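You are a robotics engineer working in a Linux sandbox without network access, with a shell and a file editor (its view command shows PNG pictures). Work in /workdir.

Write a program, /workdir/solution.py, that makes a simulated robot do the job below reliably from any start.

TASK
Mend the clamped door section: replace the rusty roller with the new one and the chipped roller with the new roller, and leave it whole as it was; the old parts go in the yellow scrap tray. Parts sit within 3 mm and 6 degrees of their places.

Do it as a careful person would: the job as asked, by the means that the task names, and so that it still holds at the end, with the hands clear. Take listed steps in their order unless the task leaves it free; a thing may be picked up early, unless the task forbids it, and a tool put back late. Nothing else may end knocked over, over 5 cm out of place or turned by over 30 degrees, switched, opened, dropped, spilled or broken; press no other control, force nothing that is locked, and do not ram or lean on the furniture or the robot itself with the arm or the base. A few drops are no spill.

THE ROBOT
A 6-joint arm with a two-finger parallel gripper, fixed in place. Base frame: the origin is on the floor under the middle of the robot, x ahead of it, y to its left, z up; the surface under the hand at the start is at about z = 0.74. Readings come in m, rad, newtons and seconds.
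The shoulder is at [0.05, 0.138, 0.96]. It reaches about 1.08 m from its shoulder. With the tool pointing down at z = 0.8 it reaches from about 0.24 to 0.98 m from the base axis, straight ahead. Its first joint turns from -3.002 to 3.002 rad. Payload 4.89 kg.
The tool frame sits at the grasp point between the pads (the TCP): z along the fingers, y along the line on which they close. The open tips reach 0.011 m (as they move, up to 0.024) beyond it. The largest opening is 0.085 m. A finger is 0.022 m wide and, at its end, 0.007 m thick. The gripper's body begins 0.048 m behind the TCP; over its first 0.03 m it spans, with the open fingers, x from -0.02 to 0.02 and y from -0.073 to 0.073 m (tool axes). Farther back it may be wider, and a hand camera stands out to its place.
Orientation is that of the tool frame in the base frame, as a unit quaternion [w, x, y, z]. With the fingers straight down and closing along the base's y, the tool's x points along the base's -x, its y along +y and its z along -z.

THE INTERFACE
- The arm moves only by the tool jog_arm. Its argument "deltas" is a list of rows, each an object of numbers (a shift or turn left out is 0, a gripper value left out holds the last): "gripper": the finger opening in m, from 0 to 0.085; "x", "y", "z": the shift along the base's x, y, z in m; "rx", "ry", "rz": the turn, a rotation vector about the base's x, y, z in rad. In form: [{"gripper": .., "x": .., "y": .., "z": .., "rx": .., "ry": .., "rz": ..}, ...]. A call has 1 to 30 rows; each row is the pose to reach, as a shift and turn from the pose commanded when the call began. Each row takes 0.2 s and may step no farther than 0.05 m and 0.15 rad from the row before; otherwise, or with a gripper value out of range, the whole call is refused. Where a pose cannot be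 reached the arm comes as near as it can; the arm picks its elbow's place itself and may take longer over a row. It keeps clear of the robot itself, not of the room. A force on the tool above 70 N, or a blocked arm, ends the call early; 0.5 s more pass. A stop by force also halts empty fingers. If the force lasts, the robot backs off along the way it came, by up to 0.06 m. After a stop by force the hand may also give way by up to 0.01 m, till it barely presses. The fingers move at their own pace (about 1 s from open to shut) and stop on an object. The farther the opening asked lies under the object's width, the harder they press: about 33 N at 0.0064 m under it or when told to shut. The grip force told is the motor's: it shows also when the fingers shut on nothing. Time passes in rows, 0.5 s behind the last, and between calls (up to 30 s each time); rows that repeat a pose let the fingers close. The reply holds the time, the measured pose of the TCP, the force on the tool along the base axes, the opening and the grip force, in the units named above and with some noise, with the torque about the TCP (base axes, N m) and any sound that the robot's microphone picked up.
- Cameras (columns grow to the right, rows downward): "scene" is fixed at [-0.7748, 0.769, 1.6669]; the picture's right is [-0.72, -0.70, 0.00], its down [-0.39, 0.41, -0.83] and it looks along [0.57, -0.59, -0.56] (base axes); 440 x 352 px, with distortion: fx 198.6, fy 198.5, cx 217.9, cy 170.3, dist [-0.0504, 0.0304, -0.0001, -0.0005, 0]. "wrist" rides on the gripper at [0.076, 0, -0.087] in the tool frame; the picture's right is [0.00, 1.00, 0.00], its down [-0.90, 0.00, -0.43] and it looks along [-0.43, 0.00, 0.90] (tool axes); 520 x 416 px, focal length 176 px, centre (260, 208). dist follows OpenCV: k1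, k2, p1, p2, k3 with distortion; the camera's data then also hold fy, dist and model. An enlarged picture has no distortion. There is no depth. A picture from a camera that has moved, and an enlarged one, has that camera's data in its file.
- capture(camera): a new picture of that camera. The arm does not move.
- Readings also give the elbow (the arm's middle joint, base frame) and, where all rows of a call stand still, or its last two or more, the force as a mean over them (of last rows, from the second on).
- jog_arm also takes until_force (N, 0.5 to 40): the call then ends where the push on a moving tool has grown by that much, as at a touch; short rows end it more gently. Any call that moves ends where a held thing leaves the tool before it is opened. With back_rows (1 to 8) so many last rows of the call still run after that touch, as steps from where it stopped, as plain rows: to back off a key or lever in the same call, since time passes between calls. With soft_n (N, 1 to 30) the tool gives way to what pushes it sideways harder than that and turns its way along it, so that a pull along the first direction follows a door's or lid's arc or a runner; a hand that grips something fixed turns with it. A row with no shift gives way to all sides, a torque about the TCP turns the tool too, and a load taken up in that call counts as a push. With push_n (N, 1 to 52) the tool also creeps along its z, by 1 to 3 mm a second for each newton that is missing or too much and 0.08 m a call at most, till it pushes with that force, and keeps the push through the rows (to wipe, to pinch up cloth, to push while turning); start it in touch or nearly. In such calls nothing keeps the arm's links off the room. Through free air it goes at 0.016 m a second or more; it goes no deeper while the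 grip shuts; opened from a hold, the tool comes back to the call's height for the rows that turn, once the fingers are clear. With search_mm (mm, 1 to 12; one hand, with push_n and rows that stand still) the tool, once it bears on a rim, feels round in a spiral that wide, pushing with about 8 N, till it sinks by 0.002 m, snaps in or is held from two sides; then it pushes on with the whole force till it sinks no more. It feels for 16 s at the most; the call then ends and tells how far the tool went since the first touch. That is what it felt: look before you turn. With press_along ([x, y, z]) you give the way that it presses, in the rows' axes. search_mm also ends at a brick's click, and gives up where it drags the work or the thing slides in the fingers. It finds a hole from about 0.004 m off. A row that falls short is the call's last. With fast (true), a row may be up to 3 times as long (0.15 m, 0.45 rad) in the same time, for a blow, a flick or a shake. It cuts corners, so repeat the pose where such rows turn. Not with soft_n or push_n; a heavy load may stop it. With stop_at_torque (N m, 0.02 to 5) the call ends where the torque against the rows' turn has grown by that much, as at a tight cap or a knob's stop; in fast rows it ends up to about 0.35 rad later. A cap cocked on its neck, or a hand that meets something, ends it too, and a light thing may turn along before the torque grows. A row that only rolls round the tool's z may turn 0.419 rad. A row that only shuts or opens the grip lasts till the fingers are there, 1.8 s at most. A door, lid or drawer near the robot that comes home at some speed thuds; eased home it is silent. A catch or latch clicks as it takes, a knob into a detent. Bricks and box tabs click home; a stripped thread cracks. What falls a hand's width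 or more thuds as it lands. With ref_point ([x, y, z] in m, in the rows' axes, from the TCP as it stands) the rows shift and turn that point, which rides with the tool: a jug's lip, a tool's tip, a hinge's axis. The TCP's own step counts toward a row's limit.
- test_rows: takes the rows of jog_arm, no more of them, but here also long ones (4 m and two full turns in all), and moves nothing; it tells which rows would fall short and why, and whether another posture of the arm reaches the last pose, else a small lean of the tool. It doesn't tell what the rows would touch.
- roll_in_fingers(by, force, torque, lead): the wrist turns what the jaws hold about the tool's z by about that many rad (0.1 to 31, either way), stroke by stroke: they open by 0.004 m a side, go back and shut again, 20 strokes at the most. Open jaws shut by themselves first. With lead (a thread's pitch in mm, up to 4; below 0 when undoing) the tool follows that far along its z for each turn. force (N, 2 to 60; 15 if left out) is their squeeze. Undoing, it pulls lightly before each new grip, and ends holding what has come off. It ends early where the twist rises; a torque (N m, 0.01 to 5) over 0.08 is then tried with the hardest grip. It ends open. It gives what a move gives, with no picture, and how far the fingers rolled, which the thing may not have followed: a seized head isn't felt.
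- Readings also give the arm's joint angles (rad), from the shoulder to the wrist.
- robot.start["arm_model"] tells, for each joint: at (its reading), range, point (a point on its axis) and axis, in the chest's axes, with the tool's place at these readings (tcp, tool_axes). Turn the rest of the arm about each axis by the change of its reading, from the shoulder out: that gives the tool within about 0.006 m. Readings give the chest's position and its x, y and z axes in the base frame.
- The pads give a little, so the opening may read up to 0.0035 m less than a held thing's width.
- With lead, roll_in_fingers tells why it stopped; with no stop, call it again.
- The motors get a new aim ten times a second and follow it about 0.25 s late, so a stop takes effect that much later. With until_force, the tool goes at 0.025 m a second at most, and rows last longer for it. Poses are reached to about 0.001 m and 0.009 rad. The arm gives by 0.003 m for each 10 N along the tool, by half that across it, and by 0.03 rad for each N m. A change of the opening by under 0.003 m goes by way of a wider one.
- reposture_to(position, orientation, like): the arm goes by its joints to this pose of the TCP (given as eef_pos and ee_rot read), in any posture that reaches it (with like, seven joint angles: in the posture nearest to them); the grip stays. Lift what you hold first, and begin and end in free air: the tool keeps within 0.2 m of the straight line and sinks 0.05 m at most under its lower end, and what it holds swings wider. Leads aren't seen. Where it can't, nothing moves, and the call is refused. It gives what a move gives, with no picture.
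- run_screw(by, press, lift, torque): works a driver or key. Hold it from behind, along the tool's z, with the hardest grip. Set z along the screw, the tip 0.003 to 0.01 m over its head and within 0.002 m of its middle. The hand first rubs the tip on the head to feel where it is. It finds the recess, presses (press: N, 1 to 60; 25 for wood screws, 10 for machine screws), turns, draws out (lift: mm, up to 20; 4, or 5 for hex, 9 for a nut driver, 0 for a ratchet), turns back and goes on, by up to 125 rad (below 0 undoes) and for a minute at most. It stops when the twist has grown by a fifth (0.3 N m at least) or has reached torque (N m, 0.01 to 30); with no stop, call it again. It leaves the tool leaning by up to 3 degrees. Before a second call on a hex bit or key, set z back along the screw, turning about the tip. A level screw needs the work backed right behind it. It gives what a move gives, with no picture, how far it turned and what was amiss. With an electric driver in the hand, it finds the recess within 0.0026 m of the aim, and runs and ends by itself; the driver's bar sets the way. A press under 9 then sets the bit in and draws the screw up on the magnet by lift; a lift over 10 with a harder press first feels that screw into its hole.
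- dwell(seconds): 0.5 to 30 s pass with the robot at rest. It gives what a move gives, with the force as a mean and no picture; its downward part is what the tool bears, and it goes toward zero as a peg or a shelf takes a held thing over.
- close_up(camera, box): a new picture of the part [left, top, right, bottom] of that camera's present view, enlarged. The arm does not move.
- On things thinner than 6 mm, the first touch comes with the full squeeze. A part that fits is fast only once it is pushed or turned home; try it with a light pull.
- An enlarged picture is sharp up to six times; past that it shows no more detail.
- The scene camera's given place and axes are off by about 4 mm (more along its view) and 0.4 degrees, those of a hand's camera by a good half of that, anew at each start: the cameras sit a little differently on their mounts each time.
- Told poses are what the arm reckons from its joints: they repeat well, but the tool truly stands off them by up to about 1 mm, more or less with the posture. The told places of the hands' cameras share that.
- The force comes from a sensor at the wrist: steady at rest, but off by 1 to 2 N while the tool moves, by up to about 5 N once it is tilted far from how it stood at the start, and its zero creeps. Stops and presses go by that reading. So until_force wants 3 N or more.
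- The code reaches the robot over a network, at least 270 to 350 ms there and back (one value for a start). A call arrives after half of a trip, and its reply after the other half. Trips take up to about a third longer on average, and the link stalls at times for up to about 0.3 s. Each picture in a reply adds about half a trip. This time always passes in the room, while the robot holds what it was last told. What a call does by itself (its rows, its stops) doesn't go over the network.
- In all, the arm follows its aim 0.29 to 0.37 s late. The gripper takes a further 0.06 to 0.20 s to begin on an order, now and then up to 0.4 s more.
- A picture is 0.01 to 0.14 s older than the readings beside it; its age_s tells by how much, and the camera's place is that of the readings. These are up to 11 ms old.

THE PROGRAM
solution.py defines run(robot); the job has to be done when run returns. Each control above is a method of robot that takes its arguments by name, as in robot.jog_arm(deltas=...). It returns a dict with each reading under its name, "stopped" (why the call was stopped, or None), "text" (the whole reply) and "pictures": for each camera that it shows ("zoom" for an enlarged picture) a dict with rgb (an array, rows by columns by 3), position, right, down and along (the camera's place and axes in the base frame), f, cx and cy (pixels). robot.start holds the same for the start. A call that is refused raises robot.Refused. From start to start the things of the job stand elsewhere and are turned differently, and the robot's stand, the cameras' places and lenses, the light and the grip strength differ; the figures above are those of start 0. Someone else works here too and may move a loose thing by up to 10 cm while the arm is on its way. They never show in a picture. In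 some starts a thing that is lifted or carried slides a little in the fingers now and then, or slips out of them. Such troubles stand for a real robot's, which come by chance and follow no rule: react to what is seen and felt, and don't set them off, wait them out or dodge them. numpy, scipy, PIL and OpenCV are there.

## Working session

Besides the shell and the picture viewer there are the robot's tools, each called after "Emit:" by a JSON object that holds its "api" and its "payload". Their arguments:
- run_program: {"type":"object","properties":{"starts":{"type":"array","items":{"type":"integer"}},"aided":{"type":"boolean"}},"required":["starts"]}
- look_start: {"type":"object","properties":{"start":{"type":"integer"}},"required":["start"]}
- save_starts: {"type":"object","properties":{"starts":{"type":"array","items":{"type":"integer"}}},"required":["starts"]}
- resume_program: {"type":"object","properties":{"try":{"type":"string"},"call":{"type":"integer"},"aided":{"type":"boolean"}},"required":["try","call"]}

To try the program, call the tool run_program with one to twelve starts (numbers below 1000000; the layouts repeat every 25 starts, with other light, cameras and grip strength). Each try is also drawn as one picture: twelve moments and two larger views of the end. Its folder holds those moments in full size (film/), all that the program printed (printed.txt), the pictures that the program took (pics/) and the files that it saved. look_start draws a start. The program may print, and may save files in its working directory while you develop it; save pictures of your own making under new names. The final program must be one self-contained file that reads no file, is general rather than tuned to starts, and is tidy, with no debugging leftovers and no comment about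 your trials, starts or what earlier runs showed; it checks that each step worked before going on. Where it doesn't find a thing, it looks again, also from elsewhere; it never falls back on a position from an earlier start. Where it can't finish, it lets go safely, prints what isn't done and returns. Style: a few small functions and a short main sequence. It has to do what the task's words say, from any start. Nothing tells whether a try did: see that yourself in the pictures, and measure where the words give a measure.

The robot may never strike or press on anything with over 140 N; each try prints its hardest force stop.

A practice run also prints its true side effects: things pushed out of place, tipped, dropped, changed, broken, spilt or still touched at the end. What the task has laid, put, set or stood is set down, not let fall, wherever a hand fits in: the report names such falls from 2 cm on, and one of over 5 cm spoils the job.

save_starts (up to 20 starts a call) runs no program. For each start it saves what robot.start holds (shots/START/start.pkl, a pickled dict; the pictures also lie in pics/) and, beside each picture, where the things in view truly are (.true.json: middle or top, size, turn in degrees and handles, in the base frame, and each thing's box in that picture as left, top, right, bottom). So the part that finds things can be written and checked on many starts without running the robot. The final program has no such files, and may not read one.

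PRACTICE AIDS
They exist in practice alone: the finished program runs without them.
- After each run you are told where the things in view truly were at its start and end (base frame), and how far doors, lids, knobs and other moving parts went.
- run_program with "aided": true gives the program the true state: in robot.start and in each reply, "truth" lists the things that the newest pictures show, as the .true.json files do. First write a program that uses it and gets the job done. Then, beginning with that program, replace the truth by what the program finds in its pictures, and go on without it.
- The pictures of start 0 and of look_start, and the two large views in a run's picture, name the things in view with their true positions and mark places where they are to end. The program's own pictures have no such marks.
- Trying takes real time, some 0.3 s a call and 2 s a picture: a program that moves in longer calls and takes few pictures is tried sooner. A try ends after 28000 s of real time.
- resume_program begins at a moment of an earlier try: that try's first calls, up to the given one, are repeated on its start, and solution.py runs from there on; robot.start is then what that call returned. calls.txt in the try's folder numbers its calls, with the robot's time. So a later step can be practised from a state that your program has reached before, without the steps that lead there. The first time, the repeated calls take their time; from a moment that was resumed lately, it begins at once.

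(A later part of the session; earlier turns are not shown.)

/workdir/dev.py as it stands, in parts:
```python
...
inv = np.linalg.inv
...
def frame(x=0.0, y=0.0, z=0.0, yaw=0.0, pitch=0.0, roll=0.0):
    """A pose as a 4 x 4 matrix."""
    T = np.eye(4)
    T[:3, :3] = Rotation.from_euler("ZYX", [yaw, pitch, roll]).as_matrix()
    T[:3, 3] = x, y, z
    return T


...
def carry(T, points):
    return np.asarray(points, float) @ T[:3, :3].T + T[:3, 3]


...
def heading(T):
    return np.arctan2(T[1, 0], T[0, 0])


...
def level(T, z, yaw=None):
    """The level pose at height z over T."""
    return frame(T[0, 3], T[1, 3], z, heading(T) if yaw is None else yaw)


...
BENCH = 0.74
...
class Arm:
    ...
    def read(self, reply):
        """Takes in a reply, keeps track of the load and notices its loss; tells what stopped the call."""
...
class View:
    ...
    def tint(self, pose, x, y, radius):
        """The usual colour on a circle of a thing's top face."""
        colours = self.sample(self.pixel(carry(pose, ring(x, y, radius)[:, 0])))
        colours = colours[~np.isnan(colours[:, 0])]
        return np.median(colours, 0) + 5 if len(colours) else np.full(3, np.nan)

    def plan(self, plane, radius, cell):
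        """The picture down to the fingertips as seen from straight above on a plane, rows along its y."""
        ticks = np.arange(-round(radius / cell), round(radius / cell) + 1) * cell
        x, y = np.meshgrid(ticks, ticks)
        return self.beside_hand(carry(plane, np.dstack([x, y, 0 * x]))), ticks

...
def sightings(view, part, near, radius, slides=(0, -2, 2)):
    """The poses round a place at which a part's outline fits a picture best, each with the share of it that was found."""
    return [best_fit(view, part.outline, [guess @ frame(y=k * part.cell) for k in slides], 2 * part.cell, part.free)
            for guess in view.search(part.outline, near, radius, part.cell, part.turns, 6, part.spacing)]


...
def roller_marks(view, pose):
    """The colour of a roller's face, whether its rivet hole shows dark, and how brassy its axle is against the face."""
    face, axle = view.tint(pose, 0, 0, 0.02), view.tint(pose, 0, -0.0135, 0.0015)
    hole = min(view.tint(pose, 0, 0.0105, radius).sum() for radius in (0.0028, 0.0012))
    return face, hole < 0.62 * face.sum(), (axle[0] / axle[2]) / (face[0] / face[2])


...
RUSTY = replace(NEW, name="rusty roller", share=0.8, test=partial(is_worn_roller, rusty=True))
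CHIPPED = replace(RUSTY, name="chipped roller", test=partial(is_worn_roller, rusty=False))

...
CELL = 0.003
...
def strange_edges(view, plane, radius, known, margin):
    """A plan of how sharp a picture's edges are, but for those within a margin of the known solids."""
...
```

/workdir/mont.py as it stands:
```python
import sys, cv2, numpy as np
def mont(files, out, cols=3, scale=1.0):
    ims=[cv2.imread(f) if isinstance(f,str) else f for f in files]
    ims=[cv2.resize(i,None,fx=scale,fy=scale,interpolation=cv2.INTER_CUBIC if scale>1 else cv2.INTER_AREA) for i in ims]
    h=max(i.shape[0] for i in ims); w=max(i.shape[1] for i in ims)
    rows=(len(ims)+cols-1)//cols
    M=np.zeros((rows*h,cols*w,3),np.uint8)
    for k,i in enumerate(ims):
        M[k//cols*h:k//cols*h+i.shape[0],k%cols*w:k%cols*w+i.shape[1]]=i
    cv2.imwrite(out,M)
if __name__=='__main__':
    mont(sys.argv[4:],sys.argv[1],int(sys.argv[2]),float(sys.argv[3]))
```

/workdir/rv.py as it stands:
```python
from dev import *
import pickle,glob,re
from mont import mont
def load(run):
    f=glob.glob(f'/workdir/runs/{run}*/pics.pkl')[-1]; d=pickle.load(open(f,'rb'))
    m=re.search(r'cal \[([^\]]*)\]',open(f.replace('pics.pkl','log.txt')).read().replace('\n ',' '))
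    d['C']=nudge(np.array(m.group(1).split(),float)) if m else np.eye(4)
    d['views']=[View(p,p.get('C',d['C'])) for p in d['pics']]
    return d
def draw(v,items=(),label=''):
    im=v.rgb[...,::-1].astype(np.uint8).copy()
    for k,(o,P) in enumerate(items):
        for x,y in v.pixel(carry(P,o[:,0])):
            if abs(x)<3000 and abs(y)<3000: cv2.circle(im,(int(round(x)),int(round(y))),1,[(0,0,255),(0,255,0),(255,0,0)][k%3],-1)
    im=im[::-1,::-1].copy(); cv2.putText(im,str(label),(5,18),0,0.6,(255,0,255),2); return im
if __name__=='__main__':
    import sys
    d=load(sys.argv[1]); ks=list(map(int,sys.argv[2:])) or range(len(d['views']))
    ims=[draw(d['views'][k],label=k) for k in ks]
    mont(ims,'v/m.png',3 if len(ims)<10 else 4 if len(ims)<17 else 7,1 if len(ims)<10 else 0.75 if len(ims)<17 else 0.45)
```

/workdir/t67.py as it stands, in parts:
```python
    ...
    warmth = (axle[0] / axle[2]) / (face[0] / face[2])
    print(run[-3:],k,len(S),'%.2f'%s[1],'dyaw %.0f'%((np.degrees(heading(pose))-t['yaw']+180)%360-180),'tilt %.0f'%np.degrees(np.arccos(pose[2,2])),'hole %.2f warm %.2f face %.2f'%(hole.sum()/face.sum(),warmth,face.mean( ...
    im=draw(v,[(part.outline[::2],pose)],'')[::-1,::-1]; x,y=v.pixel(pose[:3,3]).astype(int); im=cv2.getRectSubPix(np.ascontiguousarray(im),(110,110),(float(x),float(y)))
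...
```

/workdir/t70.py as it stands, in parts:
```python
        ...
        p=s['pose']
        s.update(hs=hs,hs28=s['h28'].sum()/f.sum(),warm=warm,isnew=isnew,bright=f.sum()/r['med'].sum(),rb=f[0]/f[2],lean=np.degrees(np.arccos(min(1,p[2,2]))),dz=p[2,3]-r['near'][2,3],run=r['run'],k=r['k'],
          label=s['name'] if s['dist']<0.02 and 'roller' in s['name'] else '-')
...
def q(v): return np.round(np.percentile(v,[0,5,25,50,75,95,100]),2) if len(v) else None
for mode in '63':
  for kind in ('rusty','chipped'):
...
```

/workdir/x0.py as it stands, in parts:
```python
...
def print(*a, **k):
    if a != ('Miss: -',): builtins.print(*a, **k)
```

View /workdir/v/m.png

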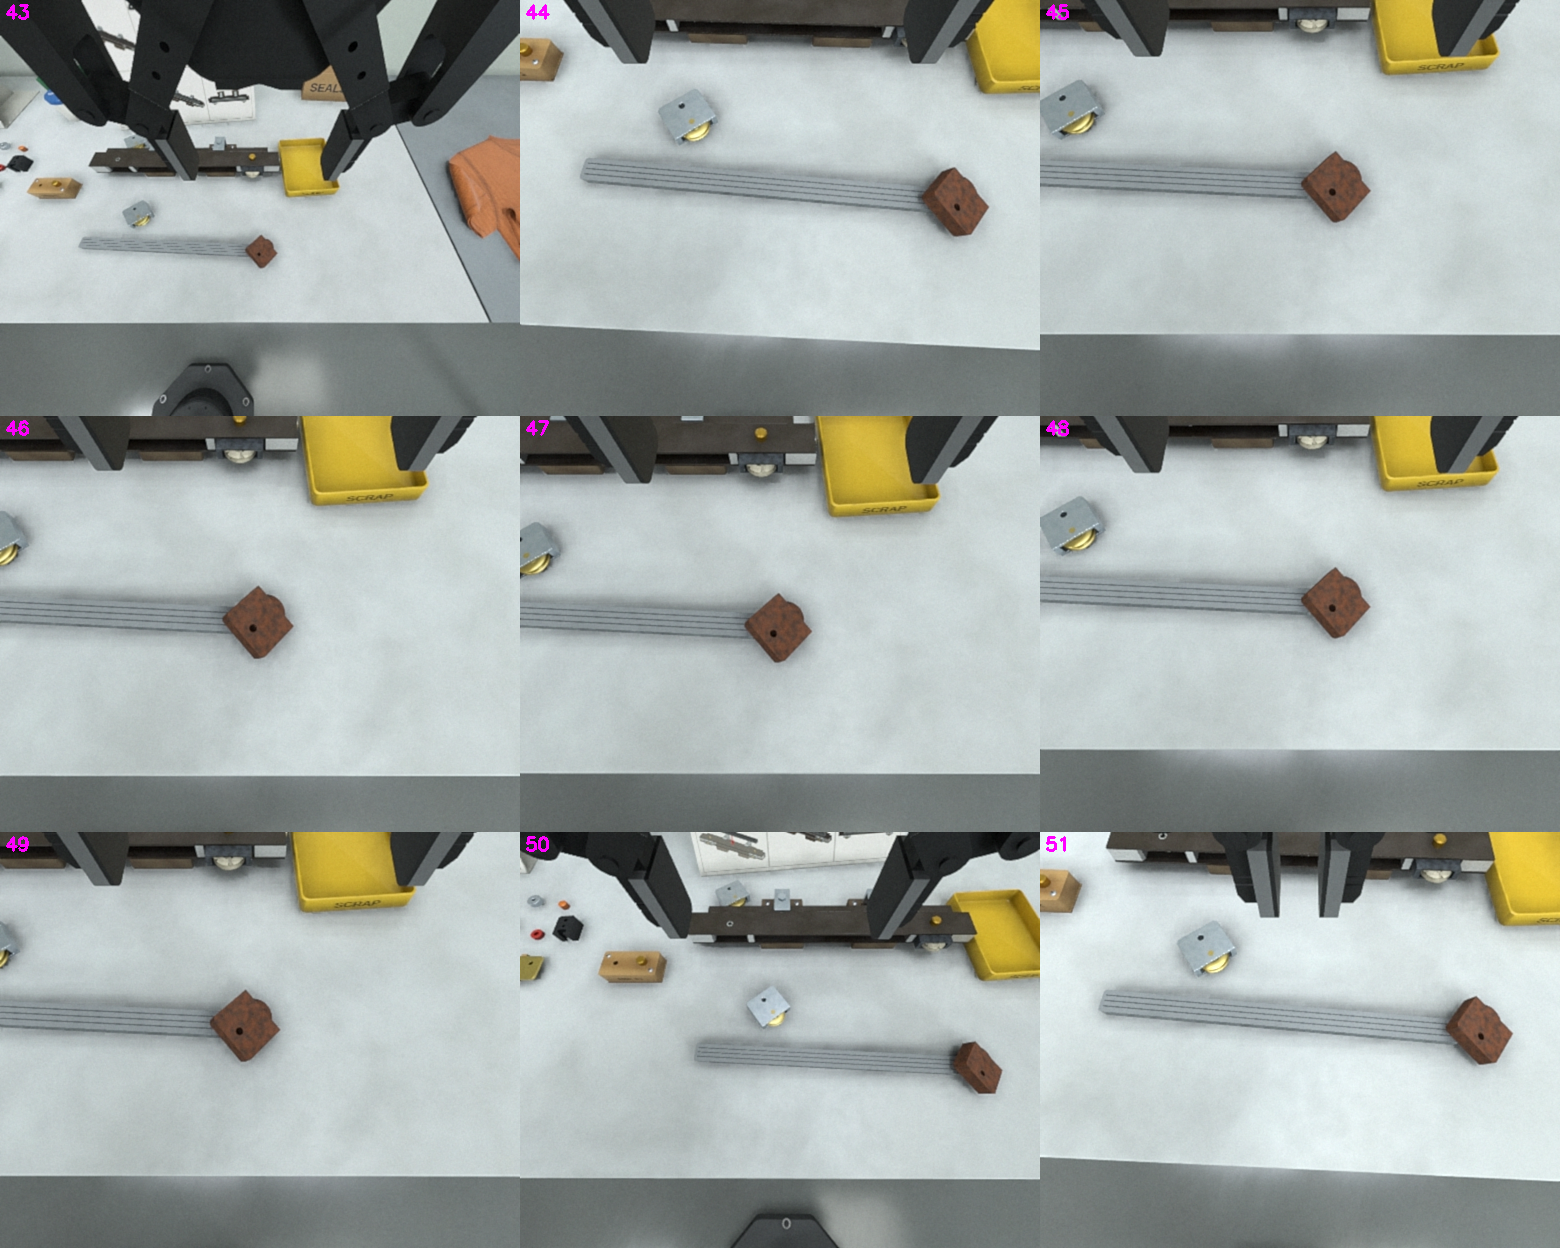

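```bash
cd /workdir && for s in 117 101 105 112; do echo "=== $s"; grep "== drop\|> drag\|< locate\|> take \|^ *! take \|^ *! pull\|! locate\|> lay_ready\|> flip_roller" runs/060_start$s/log.txt | sed 's/  */ /g; s/ roller//g' | awk '/== drop/{f=1} f' | grep -v "> lay_ready\|> drag_clear" | cut -c1-100; done | head -190
```

```text
=== 117
== drop 0
 < locate new(-0.1743 -0.1959 0.7590 y136.1)
 > take new(-0.1743 -0.1959 0.7590 y136.1) rel[ 0.015 -0.0052 0.0054]lean0 False 0.0765
 < locate new(0.2254 -0.1561 0.7590 y-0.1)
 > take new(0.2254 -0.1561 0.7590 y-0.1) rel[ 0. -0.0235 0.0045]lean0
== drop 1
 < locate new(-0.3995 0.0757 0.7590 y-152.5)
 > take new(-0.3995 0.0757 0.7590 y-152.5) rel[ 0. -0.0052 0.0054]lean0 False 0.0765
 < locate new(0.2398 -0.1517 0.7590 y0.1)
 > take new(0.2398 -0.1517 0.7590 y0.1) rel[ 0. -0.0235 0.0045]lean0
== drop 2
 < locate new(0.1876 -0.2176 0.7590 y-53.6)
 > take new(0.1876 -0.2176 0.7590 y-53.6) rel[-0. 0.0233 0.0075]lean9 False 0.0730
 < locate new(0.1169 -0.1277 0.7590 y3.4)
 > take new(0.1169 -0.1277 0.7590 y3.4) rel[ 0. -0.0235 0.0045]lean0
== drop 3
 < locate new(0.0263 -0.2564 0.7590 y-42.9)
 > drag (0.0263 -0.2564 0.7834 y-87.9) [ 0. -0.]
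 < locate new(0.0265 -0.2562 0.7590 y-43.0)
 > drag (0.0265 -0.2562 0.7834 y-88.0) [-0. 0.]
 < locate new(0.0266 -0.2561 0.7590 y-43.1)
 > drag (0.0266 -0.2561 0.7834 y-88.1) [0. 0.]
 < locate new(0.0263 -0.2561 0.7590 y-43.0)
 > drag (0.0263 -0.2561 0.7834 y-88.0) [0. 0.]
 < locate new(0.0265 -0.2563 0.7590 y-43.1)
 > drag (0.0265 -0.2563 0.7834 y-88.1) [0. 0.]
 < locate new(0.0263 -0.2560 0.7590 y-43.1)
 > drag (0.0263 -0.2560 0.7834 y-88.1) [-0. 0.]
 < locate new(0.0263 -0.2560 0.7590 y-43.0)
 > drag (0.0263 -0.2560 0.7834 y-88.0) [0. 0.]
 < locate new(0.0264 -0.2562 0.7590 y-42.9)
 > drag (0.0264 -0.2562 0.7834 y-87.9) [0. 0.]
 < locate new(0.0264 -0.2559 0.7590 y-43.0)
 > drag (0.0264 -0.2559 0.7834 y-88.0) [0. 0.]
 < locate new(0.0330 -0.2557 0.7590 y-43.0)
 > take new(0.0330 -0.2557 0.7590 y-43.0) rel[ 0.0076 -0.0054 0.0039]lean0 False 0.0844
 < locate new(0.0243 -0.2379 0.7590 y-61.3)
 > drag (0.0243 -0.2379 0.7834 y-106.3) [0.0525 0. ]
 < locate new(0.0558 -0.2104 0.7590 y-54.5)
 > take new(0.0558 -0.2104 0.7590 y-54.5) rel[0. 0.0249 0.0084]lean17 False 0.0730
 < locate new(0.2407 -0.1510 0.7590 y-0.2)
 > take new(0.2407 -0.1510 0.7590 y-0.2) rel[ 0. -0.0235 0.0045]lean0
== drop 4
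 < locate new(0.0322 -0.2280 0.7590 y60.5)
 > drag (0.0322 -0.2280 0.7834 y-119.5) [0.0525 0. ]
 < locate new(0.0434 -0.2097 0.7590 y61.2)
 > drag (0.0434 -0.2097 0.7834 y-118.8) [ 0.0525 -0. ]
 < locate new(0.0537 -0.1963 0.7590 y60.3)
 > take new(0.0537 -0.1963 0.7590 y60.3) rel[0. 0.0186 0.0061]lean0 False 0.0730
 < locate new(0.1498 -0.1299 0.7590 y-1.3)
 > take new(0.1498 -0.1299 0.7590 y-1.3) rel[ 0. -0.0235 0.0045]lean0
=== 101
== drop 0
 < locate chipped(-0.1702 -0.1925 0.7590 y35.6)
 > take chipped(-0.1702 -0.1925 0.7590 y35.6) rel[0. 0.0106 0.0061]lean0 False 0.0730
 < locate chipped(0.1531 -0.1113 0.7590 y3.5)
 > take chipped(0.1531 -0.1113 0.7590 y3.5) rel[ 0. -0.0235 0.0045]lean0
== drop 1
 < locate chipped(-0.0060 -0.2004 0.7590 y-123.4)
 > take chipped(-0.0060 -0.2004 0.7590 y-123.4) rel[-0.0061 -0.0053 0.0078]lean17 False 0.0765
 < locate chipped(0.1844 -0.1054 0.7590 y47.6)
 > take chipped(0.1844 -0.1054 0.7590 y47.6) rel[ 0. -0.0235 0.0045]lean0
== drop 2
 < locate chipped(0.1693 -0.2123 0.7590 y58.0)
 > take chipped(0.1693 -0.2123 0.7590 y58.0) rel[ 0.024 -0.0053 0.0083]lean26 False 0.0765
 < locate chipped(0.0634 -0.1395 0.7590 y85.1)
 > take chipped(0.0634 -0.1395 0.7590 y85.1) rel[-0. -0.0053 0.0061]lean0 True 0.0660
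 < locate chipped(0.2110 -0.1288 0.7590 y-0.2)
 > take chipped(0.2110 -0.1288 0.7590 y-0.2) rel[ 0. -0.0235 0.0045]lean0
== drop 3
 < locate chipped(0.0420 -0.2074 0.7590 y36.0)
 > take chipped(0.0420 -0.2074 0.7590 y36.0) rel[0. 0.0306 0.009 ]lean34 False 0.0730
 < locate chipped(0.2103 -0.1548 0.7590 y2.8)
 > take chipped(0.2103 -0.1548 0.7590 y2.8) rel[ 0. -0.0235 0.0045]lean0
== drop 4
 < locate chipped(0.0842 -0.1924 0.7590 y-127.1)
 > take chipped(0.0842 -0.1924 0.7590 y-127.1) rel[-0.0075 -0.0053 0.0054]lean0 False 0.0765
 < locate chipped(0.1964 -0.1322 0.7590 y5.4)
 > take chipped(0.1964 -0.1322 0.7590 y5.4) rel[ 0. -0.0235 0.0045]lean0
=== 105
== drop 0
 < locate chipped(-0.1700 -0.1964 0.7590 y23.7)
 > take chipped(-0.1700 -0.1964 0.7590 y23.7) rel[-0.0539 0. 0.0101]lean26 False 0.0627
 ! take Miss('the chipped is not in the fingers')
 < locate chipped(-0.1640 -0.1754 0.7590 y180.0)
 > take chipped(-0.1640 -0.1754 0.7590 y180.0) rel[-0. 0. -0.0001]lean0 False 0.0850
 < locate chipped(0.1774 -0.1059 0.7590 y-159.1)
 > take chipped(0.1774 -0.1059 0.7590 y-159.1) rel[ 0. -0.0053 0.0061]lean0 False 0.0730
 < locate chipped(0.2272 -0.1393 0.7590 y179.3)
 > take chipped(0.2272 -0.1393 0.7590 y179.3) rel[ 0. -0.0052 0.0061]lean0 False 0.0730
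 < locate chipped(0.0909 -0.1250 0.7590 y0.0)
 > take chipped(0.0909 -0.1250 0.7590 y0.0) rel[ 0. -0.0235 0.0045]lean0
 ! take Miss('the chipped is not where it was')
 < locate chipped(0.0378 -0.1499 0.7590 y39.7)
 > take chipped(0.0378 -0.1499 0.7590 y39.7) rel[0. 0.0106 0.0061]lean0 False 0.0730
 < locate chipped(0.1803 -0.1292 0.7590 y0.1)
 > take chipped(0.1803 -0.1292 0.7590 y0.1) rel[ 0. -0.0235 0.0045]lean0
== drop 1
 ! locate Miss('no chipped was found')
 < locate chipped(0.0731 -0.1998 0.7590 y174.6)
 > take chipped(0.0731 -0.1998 0.7590 y174.6) rel[0. 0. 0.0017]lean0 False 0.0850
 ! take Miss('the chipped is not in the fingers')
 < locate chipped(0.0699 -0.2404 0.7590 y-54.5)
 > drag (0.0699 -0.2404 0.7834 y-144.5) [0.0455 0.0263]
 < locate chipped(0.0722 -0.2320 0.7590 y-54.7)
 > take chipped(0.0722 -0.2320 0.7590 y-54.7) rel[0. 0.0278 0.0089]lean26 False 0.0730
 < locate chipped(0.1523 -0.1324 0.7590 y-1.2)
 > take chipped(0.1523 -0.1324 0.7590 y-1.2) rel[ 0. -0.0235 0.0045]lean0
== drop 2
 ! locate Miss('no chipped was found')
 ! locate Miss('no chipped was found')
 ! locate Miss('no chipped was found')
 ! locate Miss('no chipped was found')
=== 112
== drop 0
 < locate rusty(-0.1667 -0.1976 0.7590 y30.6)
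 > take rusty(-0.1667 -0.1976 0.7590 y30.6) rel[0. 0.0065 0.009 ]lean34 False 0.0730
 < locate rusty(0.0603 -0.1377 0.7590 y3.6)
 > take rusty(0.0603 -0.1377 0.7590 y3.6) rel[-0. -0.0052 0.0061]lean0 True 0.0660
 < locate rusty(-0.2394 -0.1494 0.7590 y0.1)
 > take rusty(-0.2394 -0.1494 0.7590 y0.1) rel[ 0. -0.0235 0.0045]lean0
== drop 1
 < locate rusty(0.0548 -0.2180 0.7590 y-39.3)
 > take rusty(0.0548 -0.2180 0.7590 y-39.3) rel[ 0.015 -0.0052 0.0054]lean0 False 0.0765
 < locate rusty(-0.2476 -0.1454 0.7590 y-48.3)
 > take rusty(-0.2476 -0.1454 0.7590 y-48.3) rel[ 0. -0.0052 0.0054]lean0 True 0.0695
 < locate rusty(0.0319 -0.1111 0.7590 y91.9)
 > take rusty(0.0319 -0.1111 0.7590 y91.9) rel[ 0. -0.0052 0.0061]lean0 True 0.0660
 < locate rusty(-0.2095 -0.1109 0.7590 y45.6)
 > take rusty(-0.2095 -0.1109 0.7590 y45.6) rel[ 0. -0.0235 0.0045]lean0
== drop 2
 < locate rusty(0.1995 -0.2180 0.7590 y84.6)
 > take rusty(0.1995 -0.2180 0.7590 y84.6) rel[-0.0396 0. 0.008 ]lean9 False 0.0692
 ! take Miss('the rusty is not in the fingers')
 < locate rusty(0.1947 -0.2137 0.7590 y136.3)
 > take rusty(0.1947 -0.2137 0.7590 y136.3) rel[-0. -0.0291 0.0061]lean0 False 0.0730
 ! take Miss('the rusty is not in the fingers')
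 < locate rusty(0.1955 -0.2376 0.7590 y43.2)
 > take rusty(0.1955 -0.2376 0.7590 y43.2) rel[ 0. -0.0142 0.0027]lean0 False 0.0850
 ! take Miss('the rusty is not in the fingers')
 < locate rusty(0.1788 -0.2222 0.7807 y171.5)
 > take rusty(0.1788 -0.2222 0.7807 y171.5) rel[ 0. -0.0053 0.0061]lean0 False 0.0730
 ! take Miss('the rusty is not in the fingers')
```

```bash
cd /workdir && python3 rv.py 060_start105 14 16 17 43 45 46 109 111 112
```

```text
(no output)
```

View /workdir/v/m.png

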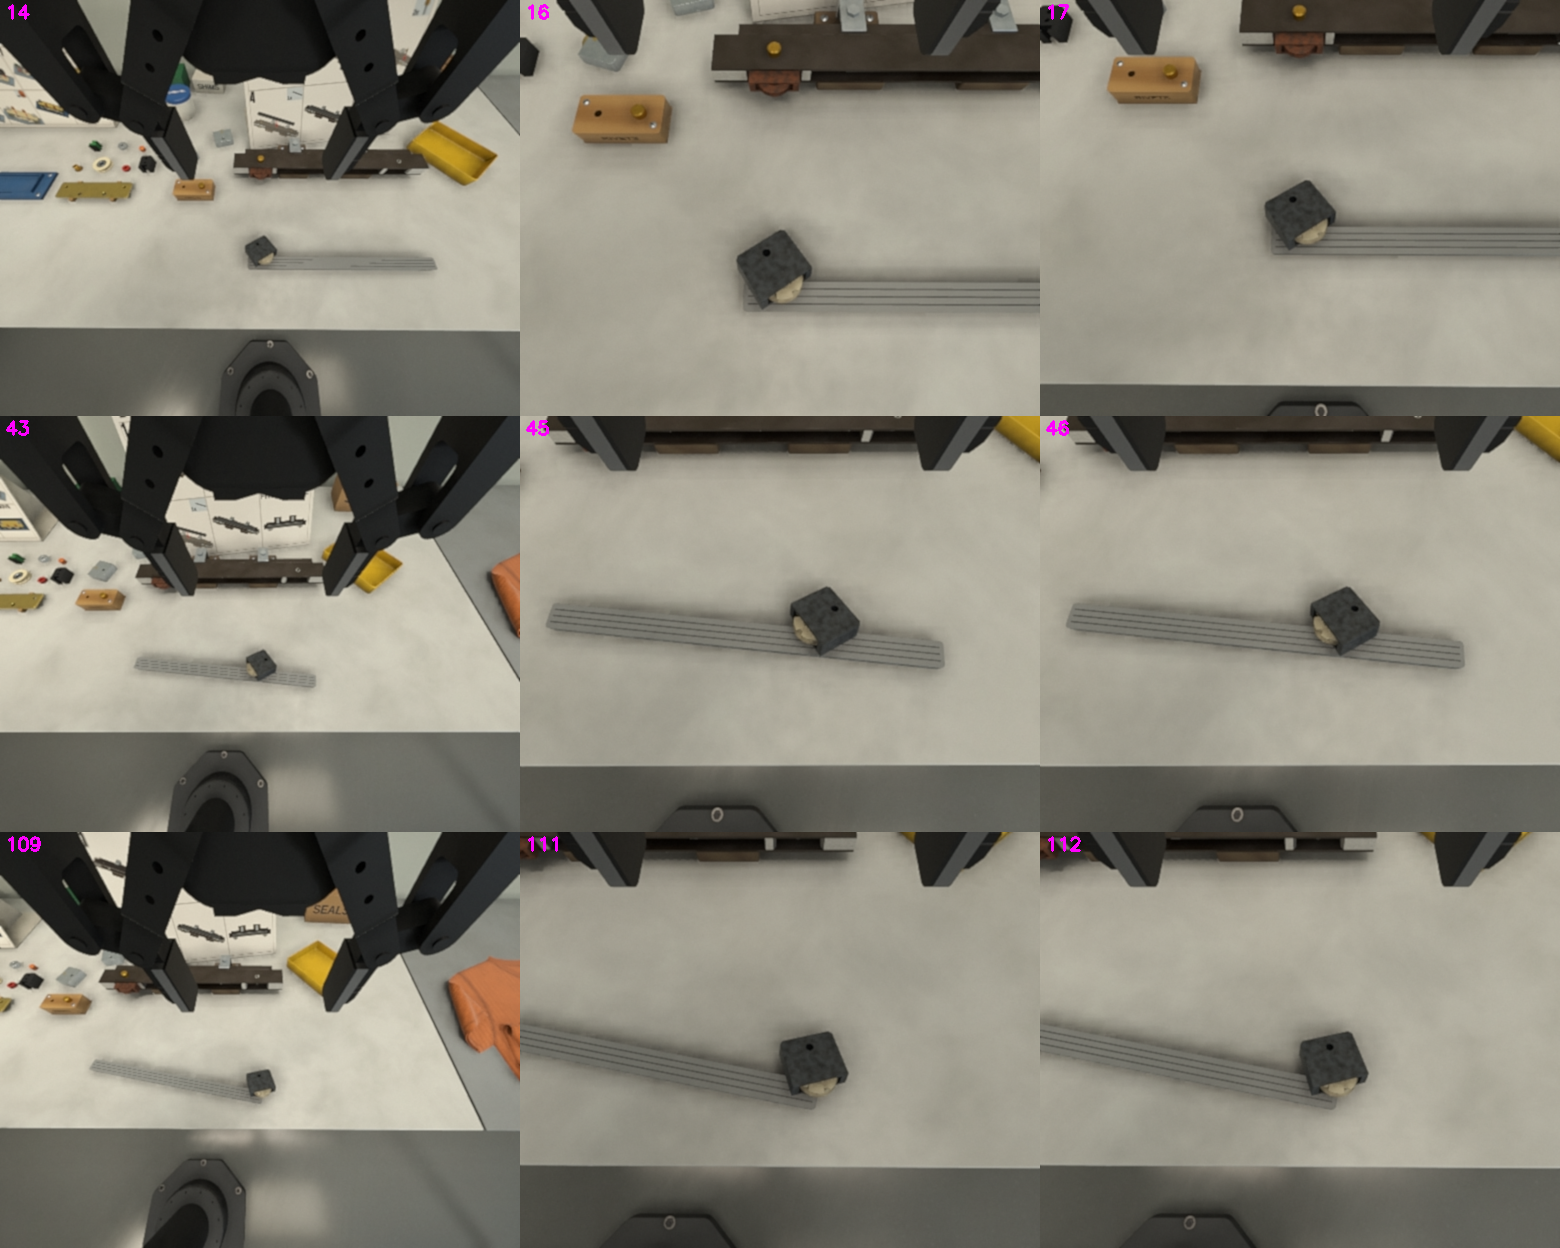

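```bash
cd /workdir && cat > t79.py <<'EOF'
from rv import *
d=load('060_start105'); D=d['D']
for k in (16,17,45,46,47,111,112,113):
    v,P=d['views'][k],d['pics'][k]
    t=[t for t in P['truth'] if t['name']=='chipped roller']
    if not t: continue
    t=t[0]; near=frame(*t['centre'][:2],BENCH+0.019,heading(D))
    for p,s in sightings(v,replace(CHIPPED,free=range(6)),near,0.12):
        if np.linalg.norm(p[:2,3]-t['centre'][:2])<0.03:
            f,h,b=roller_marks(v,p); hs=min(v.tint(p,0,0.0105,r).sum() for r in (0.0028,0.0012))/f.sum()
            print(k,'share %.2f hs %.2f brass %.2f dull %.2f'%(s,hs,b,f.sum()/np.percentile(v.rgb.sum(2),70)),'dyaw %.0f'%((np.degrees(heading(p))-t['yaw']+180)%360-180),np.round(p[:3,3]-t['centre'],3))
EOF
python3 t79.py
cat > t80.py <<'EOF'
exec(open('t70.py').read().split("for mode in '63'")[0].replace("bright=f.sum()/r['med'].sum()","bright=f.sum()/r['pc'][2]"))
tilt=lambda s:8<(s['tilt'] or 0)<172
for kind in ('rusty','chipped'):
  for sh,hs,lo in ((0.8,0.62,0.28),(0.75,0.62,0.28),(0.7,0.62,0.28),(0.75,0.62,0.32),(0.7,0.62,0.32),(0.65,0.62,0.32),(0.7,9,0.32)):
    c=[s for s in rows if s['mode']=='6' and s['share']>sh and s['hs']<hs and s['warm']<1.2 and lo<s['bright']<0.6 and (s['rb']>1.4)==(kind=='rusty')]
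    n=collections.Counter('tilt' if s['label'].startswith(kind) and tilt(s) else 'flat' if s['label'].startswith(kind) else 'other' if s['label']!='-' else 'ondoor' if abs(s['at'][0])<0.25 and -0.04<s['at'][1]<0.09 else 'none' for s in c)
    print(kind,sh,hs,lo,dict(sorted(n.items())))
EOF
python3 t80.py
```

```text
16 share 0.81 hs 0.21 brass 1.03 dull 0.38 dyaw 1 [0.005 0.004 0.004]
17 share 0.75 hs 0.26 brass 1.00 dull 0.37 dyaw -0 [ 0.006  0.006 -0.006]
45 share 0.71 hs 0.32 brass 1.01 dull 0.37 dyaw 1 [0.003 0.001 0.017]
46 share 0.76 hs 0.26 brass 1.01 dull 0.37 dyaw -1 [0.004 0.002 0.012]
47 share 0.78 hs 0.26 brass 1.00 dull 0.37 dyaw -1 [0.005 0.002 0.011]
111 share 0.76 hs 0.21 brass 1.02 dull 0.37 dyaw 0 [0.006 0.002 0.006]
112 share 0.75 hs 0.23 brass 1.00 dull 0.37 dyaw 0 [0.006 0.002 0.006]
113 share 0.79 hs 0.23 brass 1.02 dull 0.37 dyaw 0 [0.005 0.002 0.007]
rusty 0.8 0.62 0.28 {'flat': 55, 'tilt': 9}
rusty 0.75 0.62 0.28 {'flat': 58, 'none': 3, 'ondoor': 1, 'tilt': 11}
rusty 0.7 0.62 0.28 {'flat': 67, 'none': 9, 'ondoor': 2, 'tilt': 11}
rusty 0.75 0.62 0.32 {'flat': 58, 'none': 3, 'ondoor': 1, 'tilt': 11}
rusty 0.7 0.62 0.32 {'flat': 67, 'none': 9, 'ondoor': 2, 'tilt': 11}
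rusty 0.65 0.62 0.32 {'flat': 67, 'none': 22, 'ondoor': 3, 'tilt': 11}
rusty 0.7 9 0.32 {'flat': 80, 'none': 65, 'ondoor': 23, 'tilt': 24}
chipped 0.8 0.62 0.28 {'flat': 18, 'ondoor': 5, 'tilt': 12}
chipped 0.75 0.62 0.28 {'flat': 25, 'none': 2, 'ondoor': 29, 'tilt': 12}
chipped 0.7 0.62 0.28 {'flat': 25, 'none': 10, 'ondoor': 42, 'other': 3, 'tilt': 13}
chipped 0.75 0.62 0.32 {'flat': 25, 'none': 1, 'ondoor': 16, 'tilt': 12}
chipped 0.7 0.62 0.32 {'flat': 25, 'none': 7, 'ondoor': 28, 'other': 3, 'tilt': 13}
chipped 0.65 0.62 0.32 {'flat': 25, 'none': 13, 'ondoor': 42, 'other': 6, 'tilt': 13}
chipped 0.7 9 0.32 {'flat': 65, 'none': 64, 'ondoor': 173, 'other': 10, 'tilt': 20}
```

```bash
cd /workdir && cat > t81.py <<'EOF'
from rv import *
d=load('060_start105'); D=d['D']; ims=[]
for k in (16,45,46,111,112,113):
    v,P=d['views'][k],d['pics'][k]
    t=[t for t in P['truth'] if t['name']=='chipped roller'][0]; near=level(P['T'],BENCH+0.019,heading(D))
    slope,ticks=strange_edges(v,near,0.25,P['solids'],0.007)
    lines = ndimage.binary_opening(ndimage.binary_dilation(slope > 0.1, np.ones((3, 1))), np.ones((1, 33)))
    edges = (slope > 0.1) & ~ndimage.binary_dilation(lines, np.ones((3, 15)))
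    labels,count=ndimage.label(ndimage.binary_dilation(edges,iterations=2)); out=[]
    c=carry(inv(near),t['centre'])
    for l in range(1,count+1):
        patch=edges&(labels==l); pts=ticks[np.argwhere(patch)[:,::-1]]
        if np.hypot(*(pts-c[:2]).T).min()<0.04:
            (x,y),sides,turn=cv2.minAreaRect(pts.astype(np.float32)); out.append((np.round(1000*np.sort(sides)).tolist(),round(float(slope[patch].max()),2)))
    print(k,out)
    im=np.nan_to_num(v.plan(near,0.25,CELL)[0])[...,::-1].astype(np.uint8).copy(); im[slope>0.1]=(255,0,0); im[edges]=(0,0,255)
    ims.append(cv2.resize(im[::-1],None,fx=3,fy=3,interpolation=0))
cv2.imwrite('v/m.png',np.vstack([np.hstack(ims[:3]),np.hstack(ims[3:])]))
EOF
python3 t81.py; cat > t82.py <<'EOF'
exec(open('t70.py').read().split("for mode in '63'")[0].replace("bright=f.sum()/r['med'].sum()","bright=f.sum()/r['pc'][2]"))
for kind in ('rusty','chipped'):
    c=[s for s in rows if s['mode']=='6' and s['share']>0.66 and s['hs']<0.62 and s['warm']<1.2 and 0.28<s['bright']<0.6 and (s['rb']>1.4)==(kind=='rusty') and not s['label'].startswith(kind) and s['at'][1]<-0.07]
    for s in c: print(kind,s['run'],s['k'],s['name'],'%.3f %.2f'%(s['dist'],s['share']),np.round(s['at'],2))
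EOF
python3 t82.py
```

```text
16 [([44.0, 79.0], 0.62)]
45 [([44.0, 148.0], 0.71)]
46 [([34.0, 147.0], 0.72), ([3.0, 39.0], 0.53)]
111 [([58.0, 320.0], 0.76)]
112 [([58.0, 320.0], 0.75)]
113 [([58.0, 321.0], 0.74)]
rusty 046_start203 41 chipped roller wheel 0.045 0.71 [ 0.29 -0.15  0.77]
chipped 031_start163 8 new roller wheel 0.252 0.71 [-0.04 -0.36  0.75]
chipped 031_start164 8 rusty roller wheel 0.359 0.66 [-0.06 -0.37  0.74]
chipped 032_start161 18 cover strip 0.195 0.70 [-0.14 -0.36  0.76]
chipped 032_start161 33 cover strip 0.137 0.76 [-0.03 -0.36  0.77]
chipped 032_start163 8 new roller wheel 0.250 0.66 [-0.04 -0.36  0.77]
chipped 032_start167 8 cover strip 0.360 0.68 [-0.02 -0.36  0.77]
chipped 033_start169 8 rusty roller wheel 0.353 0.73 [-0.06 -0.36  0.76]
chipped 041_start117 48 cover strip 0.148 0.69 [-0.06 -0.36  0.75]
chipped 043_start119 8 rusty roller wheel 0.353 0.76 [-0.06 -0.36  0.76]
chipped 045_start186 18 cover strip 0.197 0.71 [-0.14 -0.37  0.76]
chipped 051_start117 13 cover strip 0.138 0.72 [ 0.01 -0.37  0.74]
chipped 051_start117 29 cover strip 0.148 0.66 [-0.06 -0.36  0.75]
```

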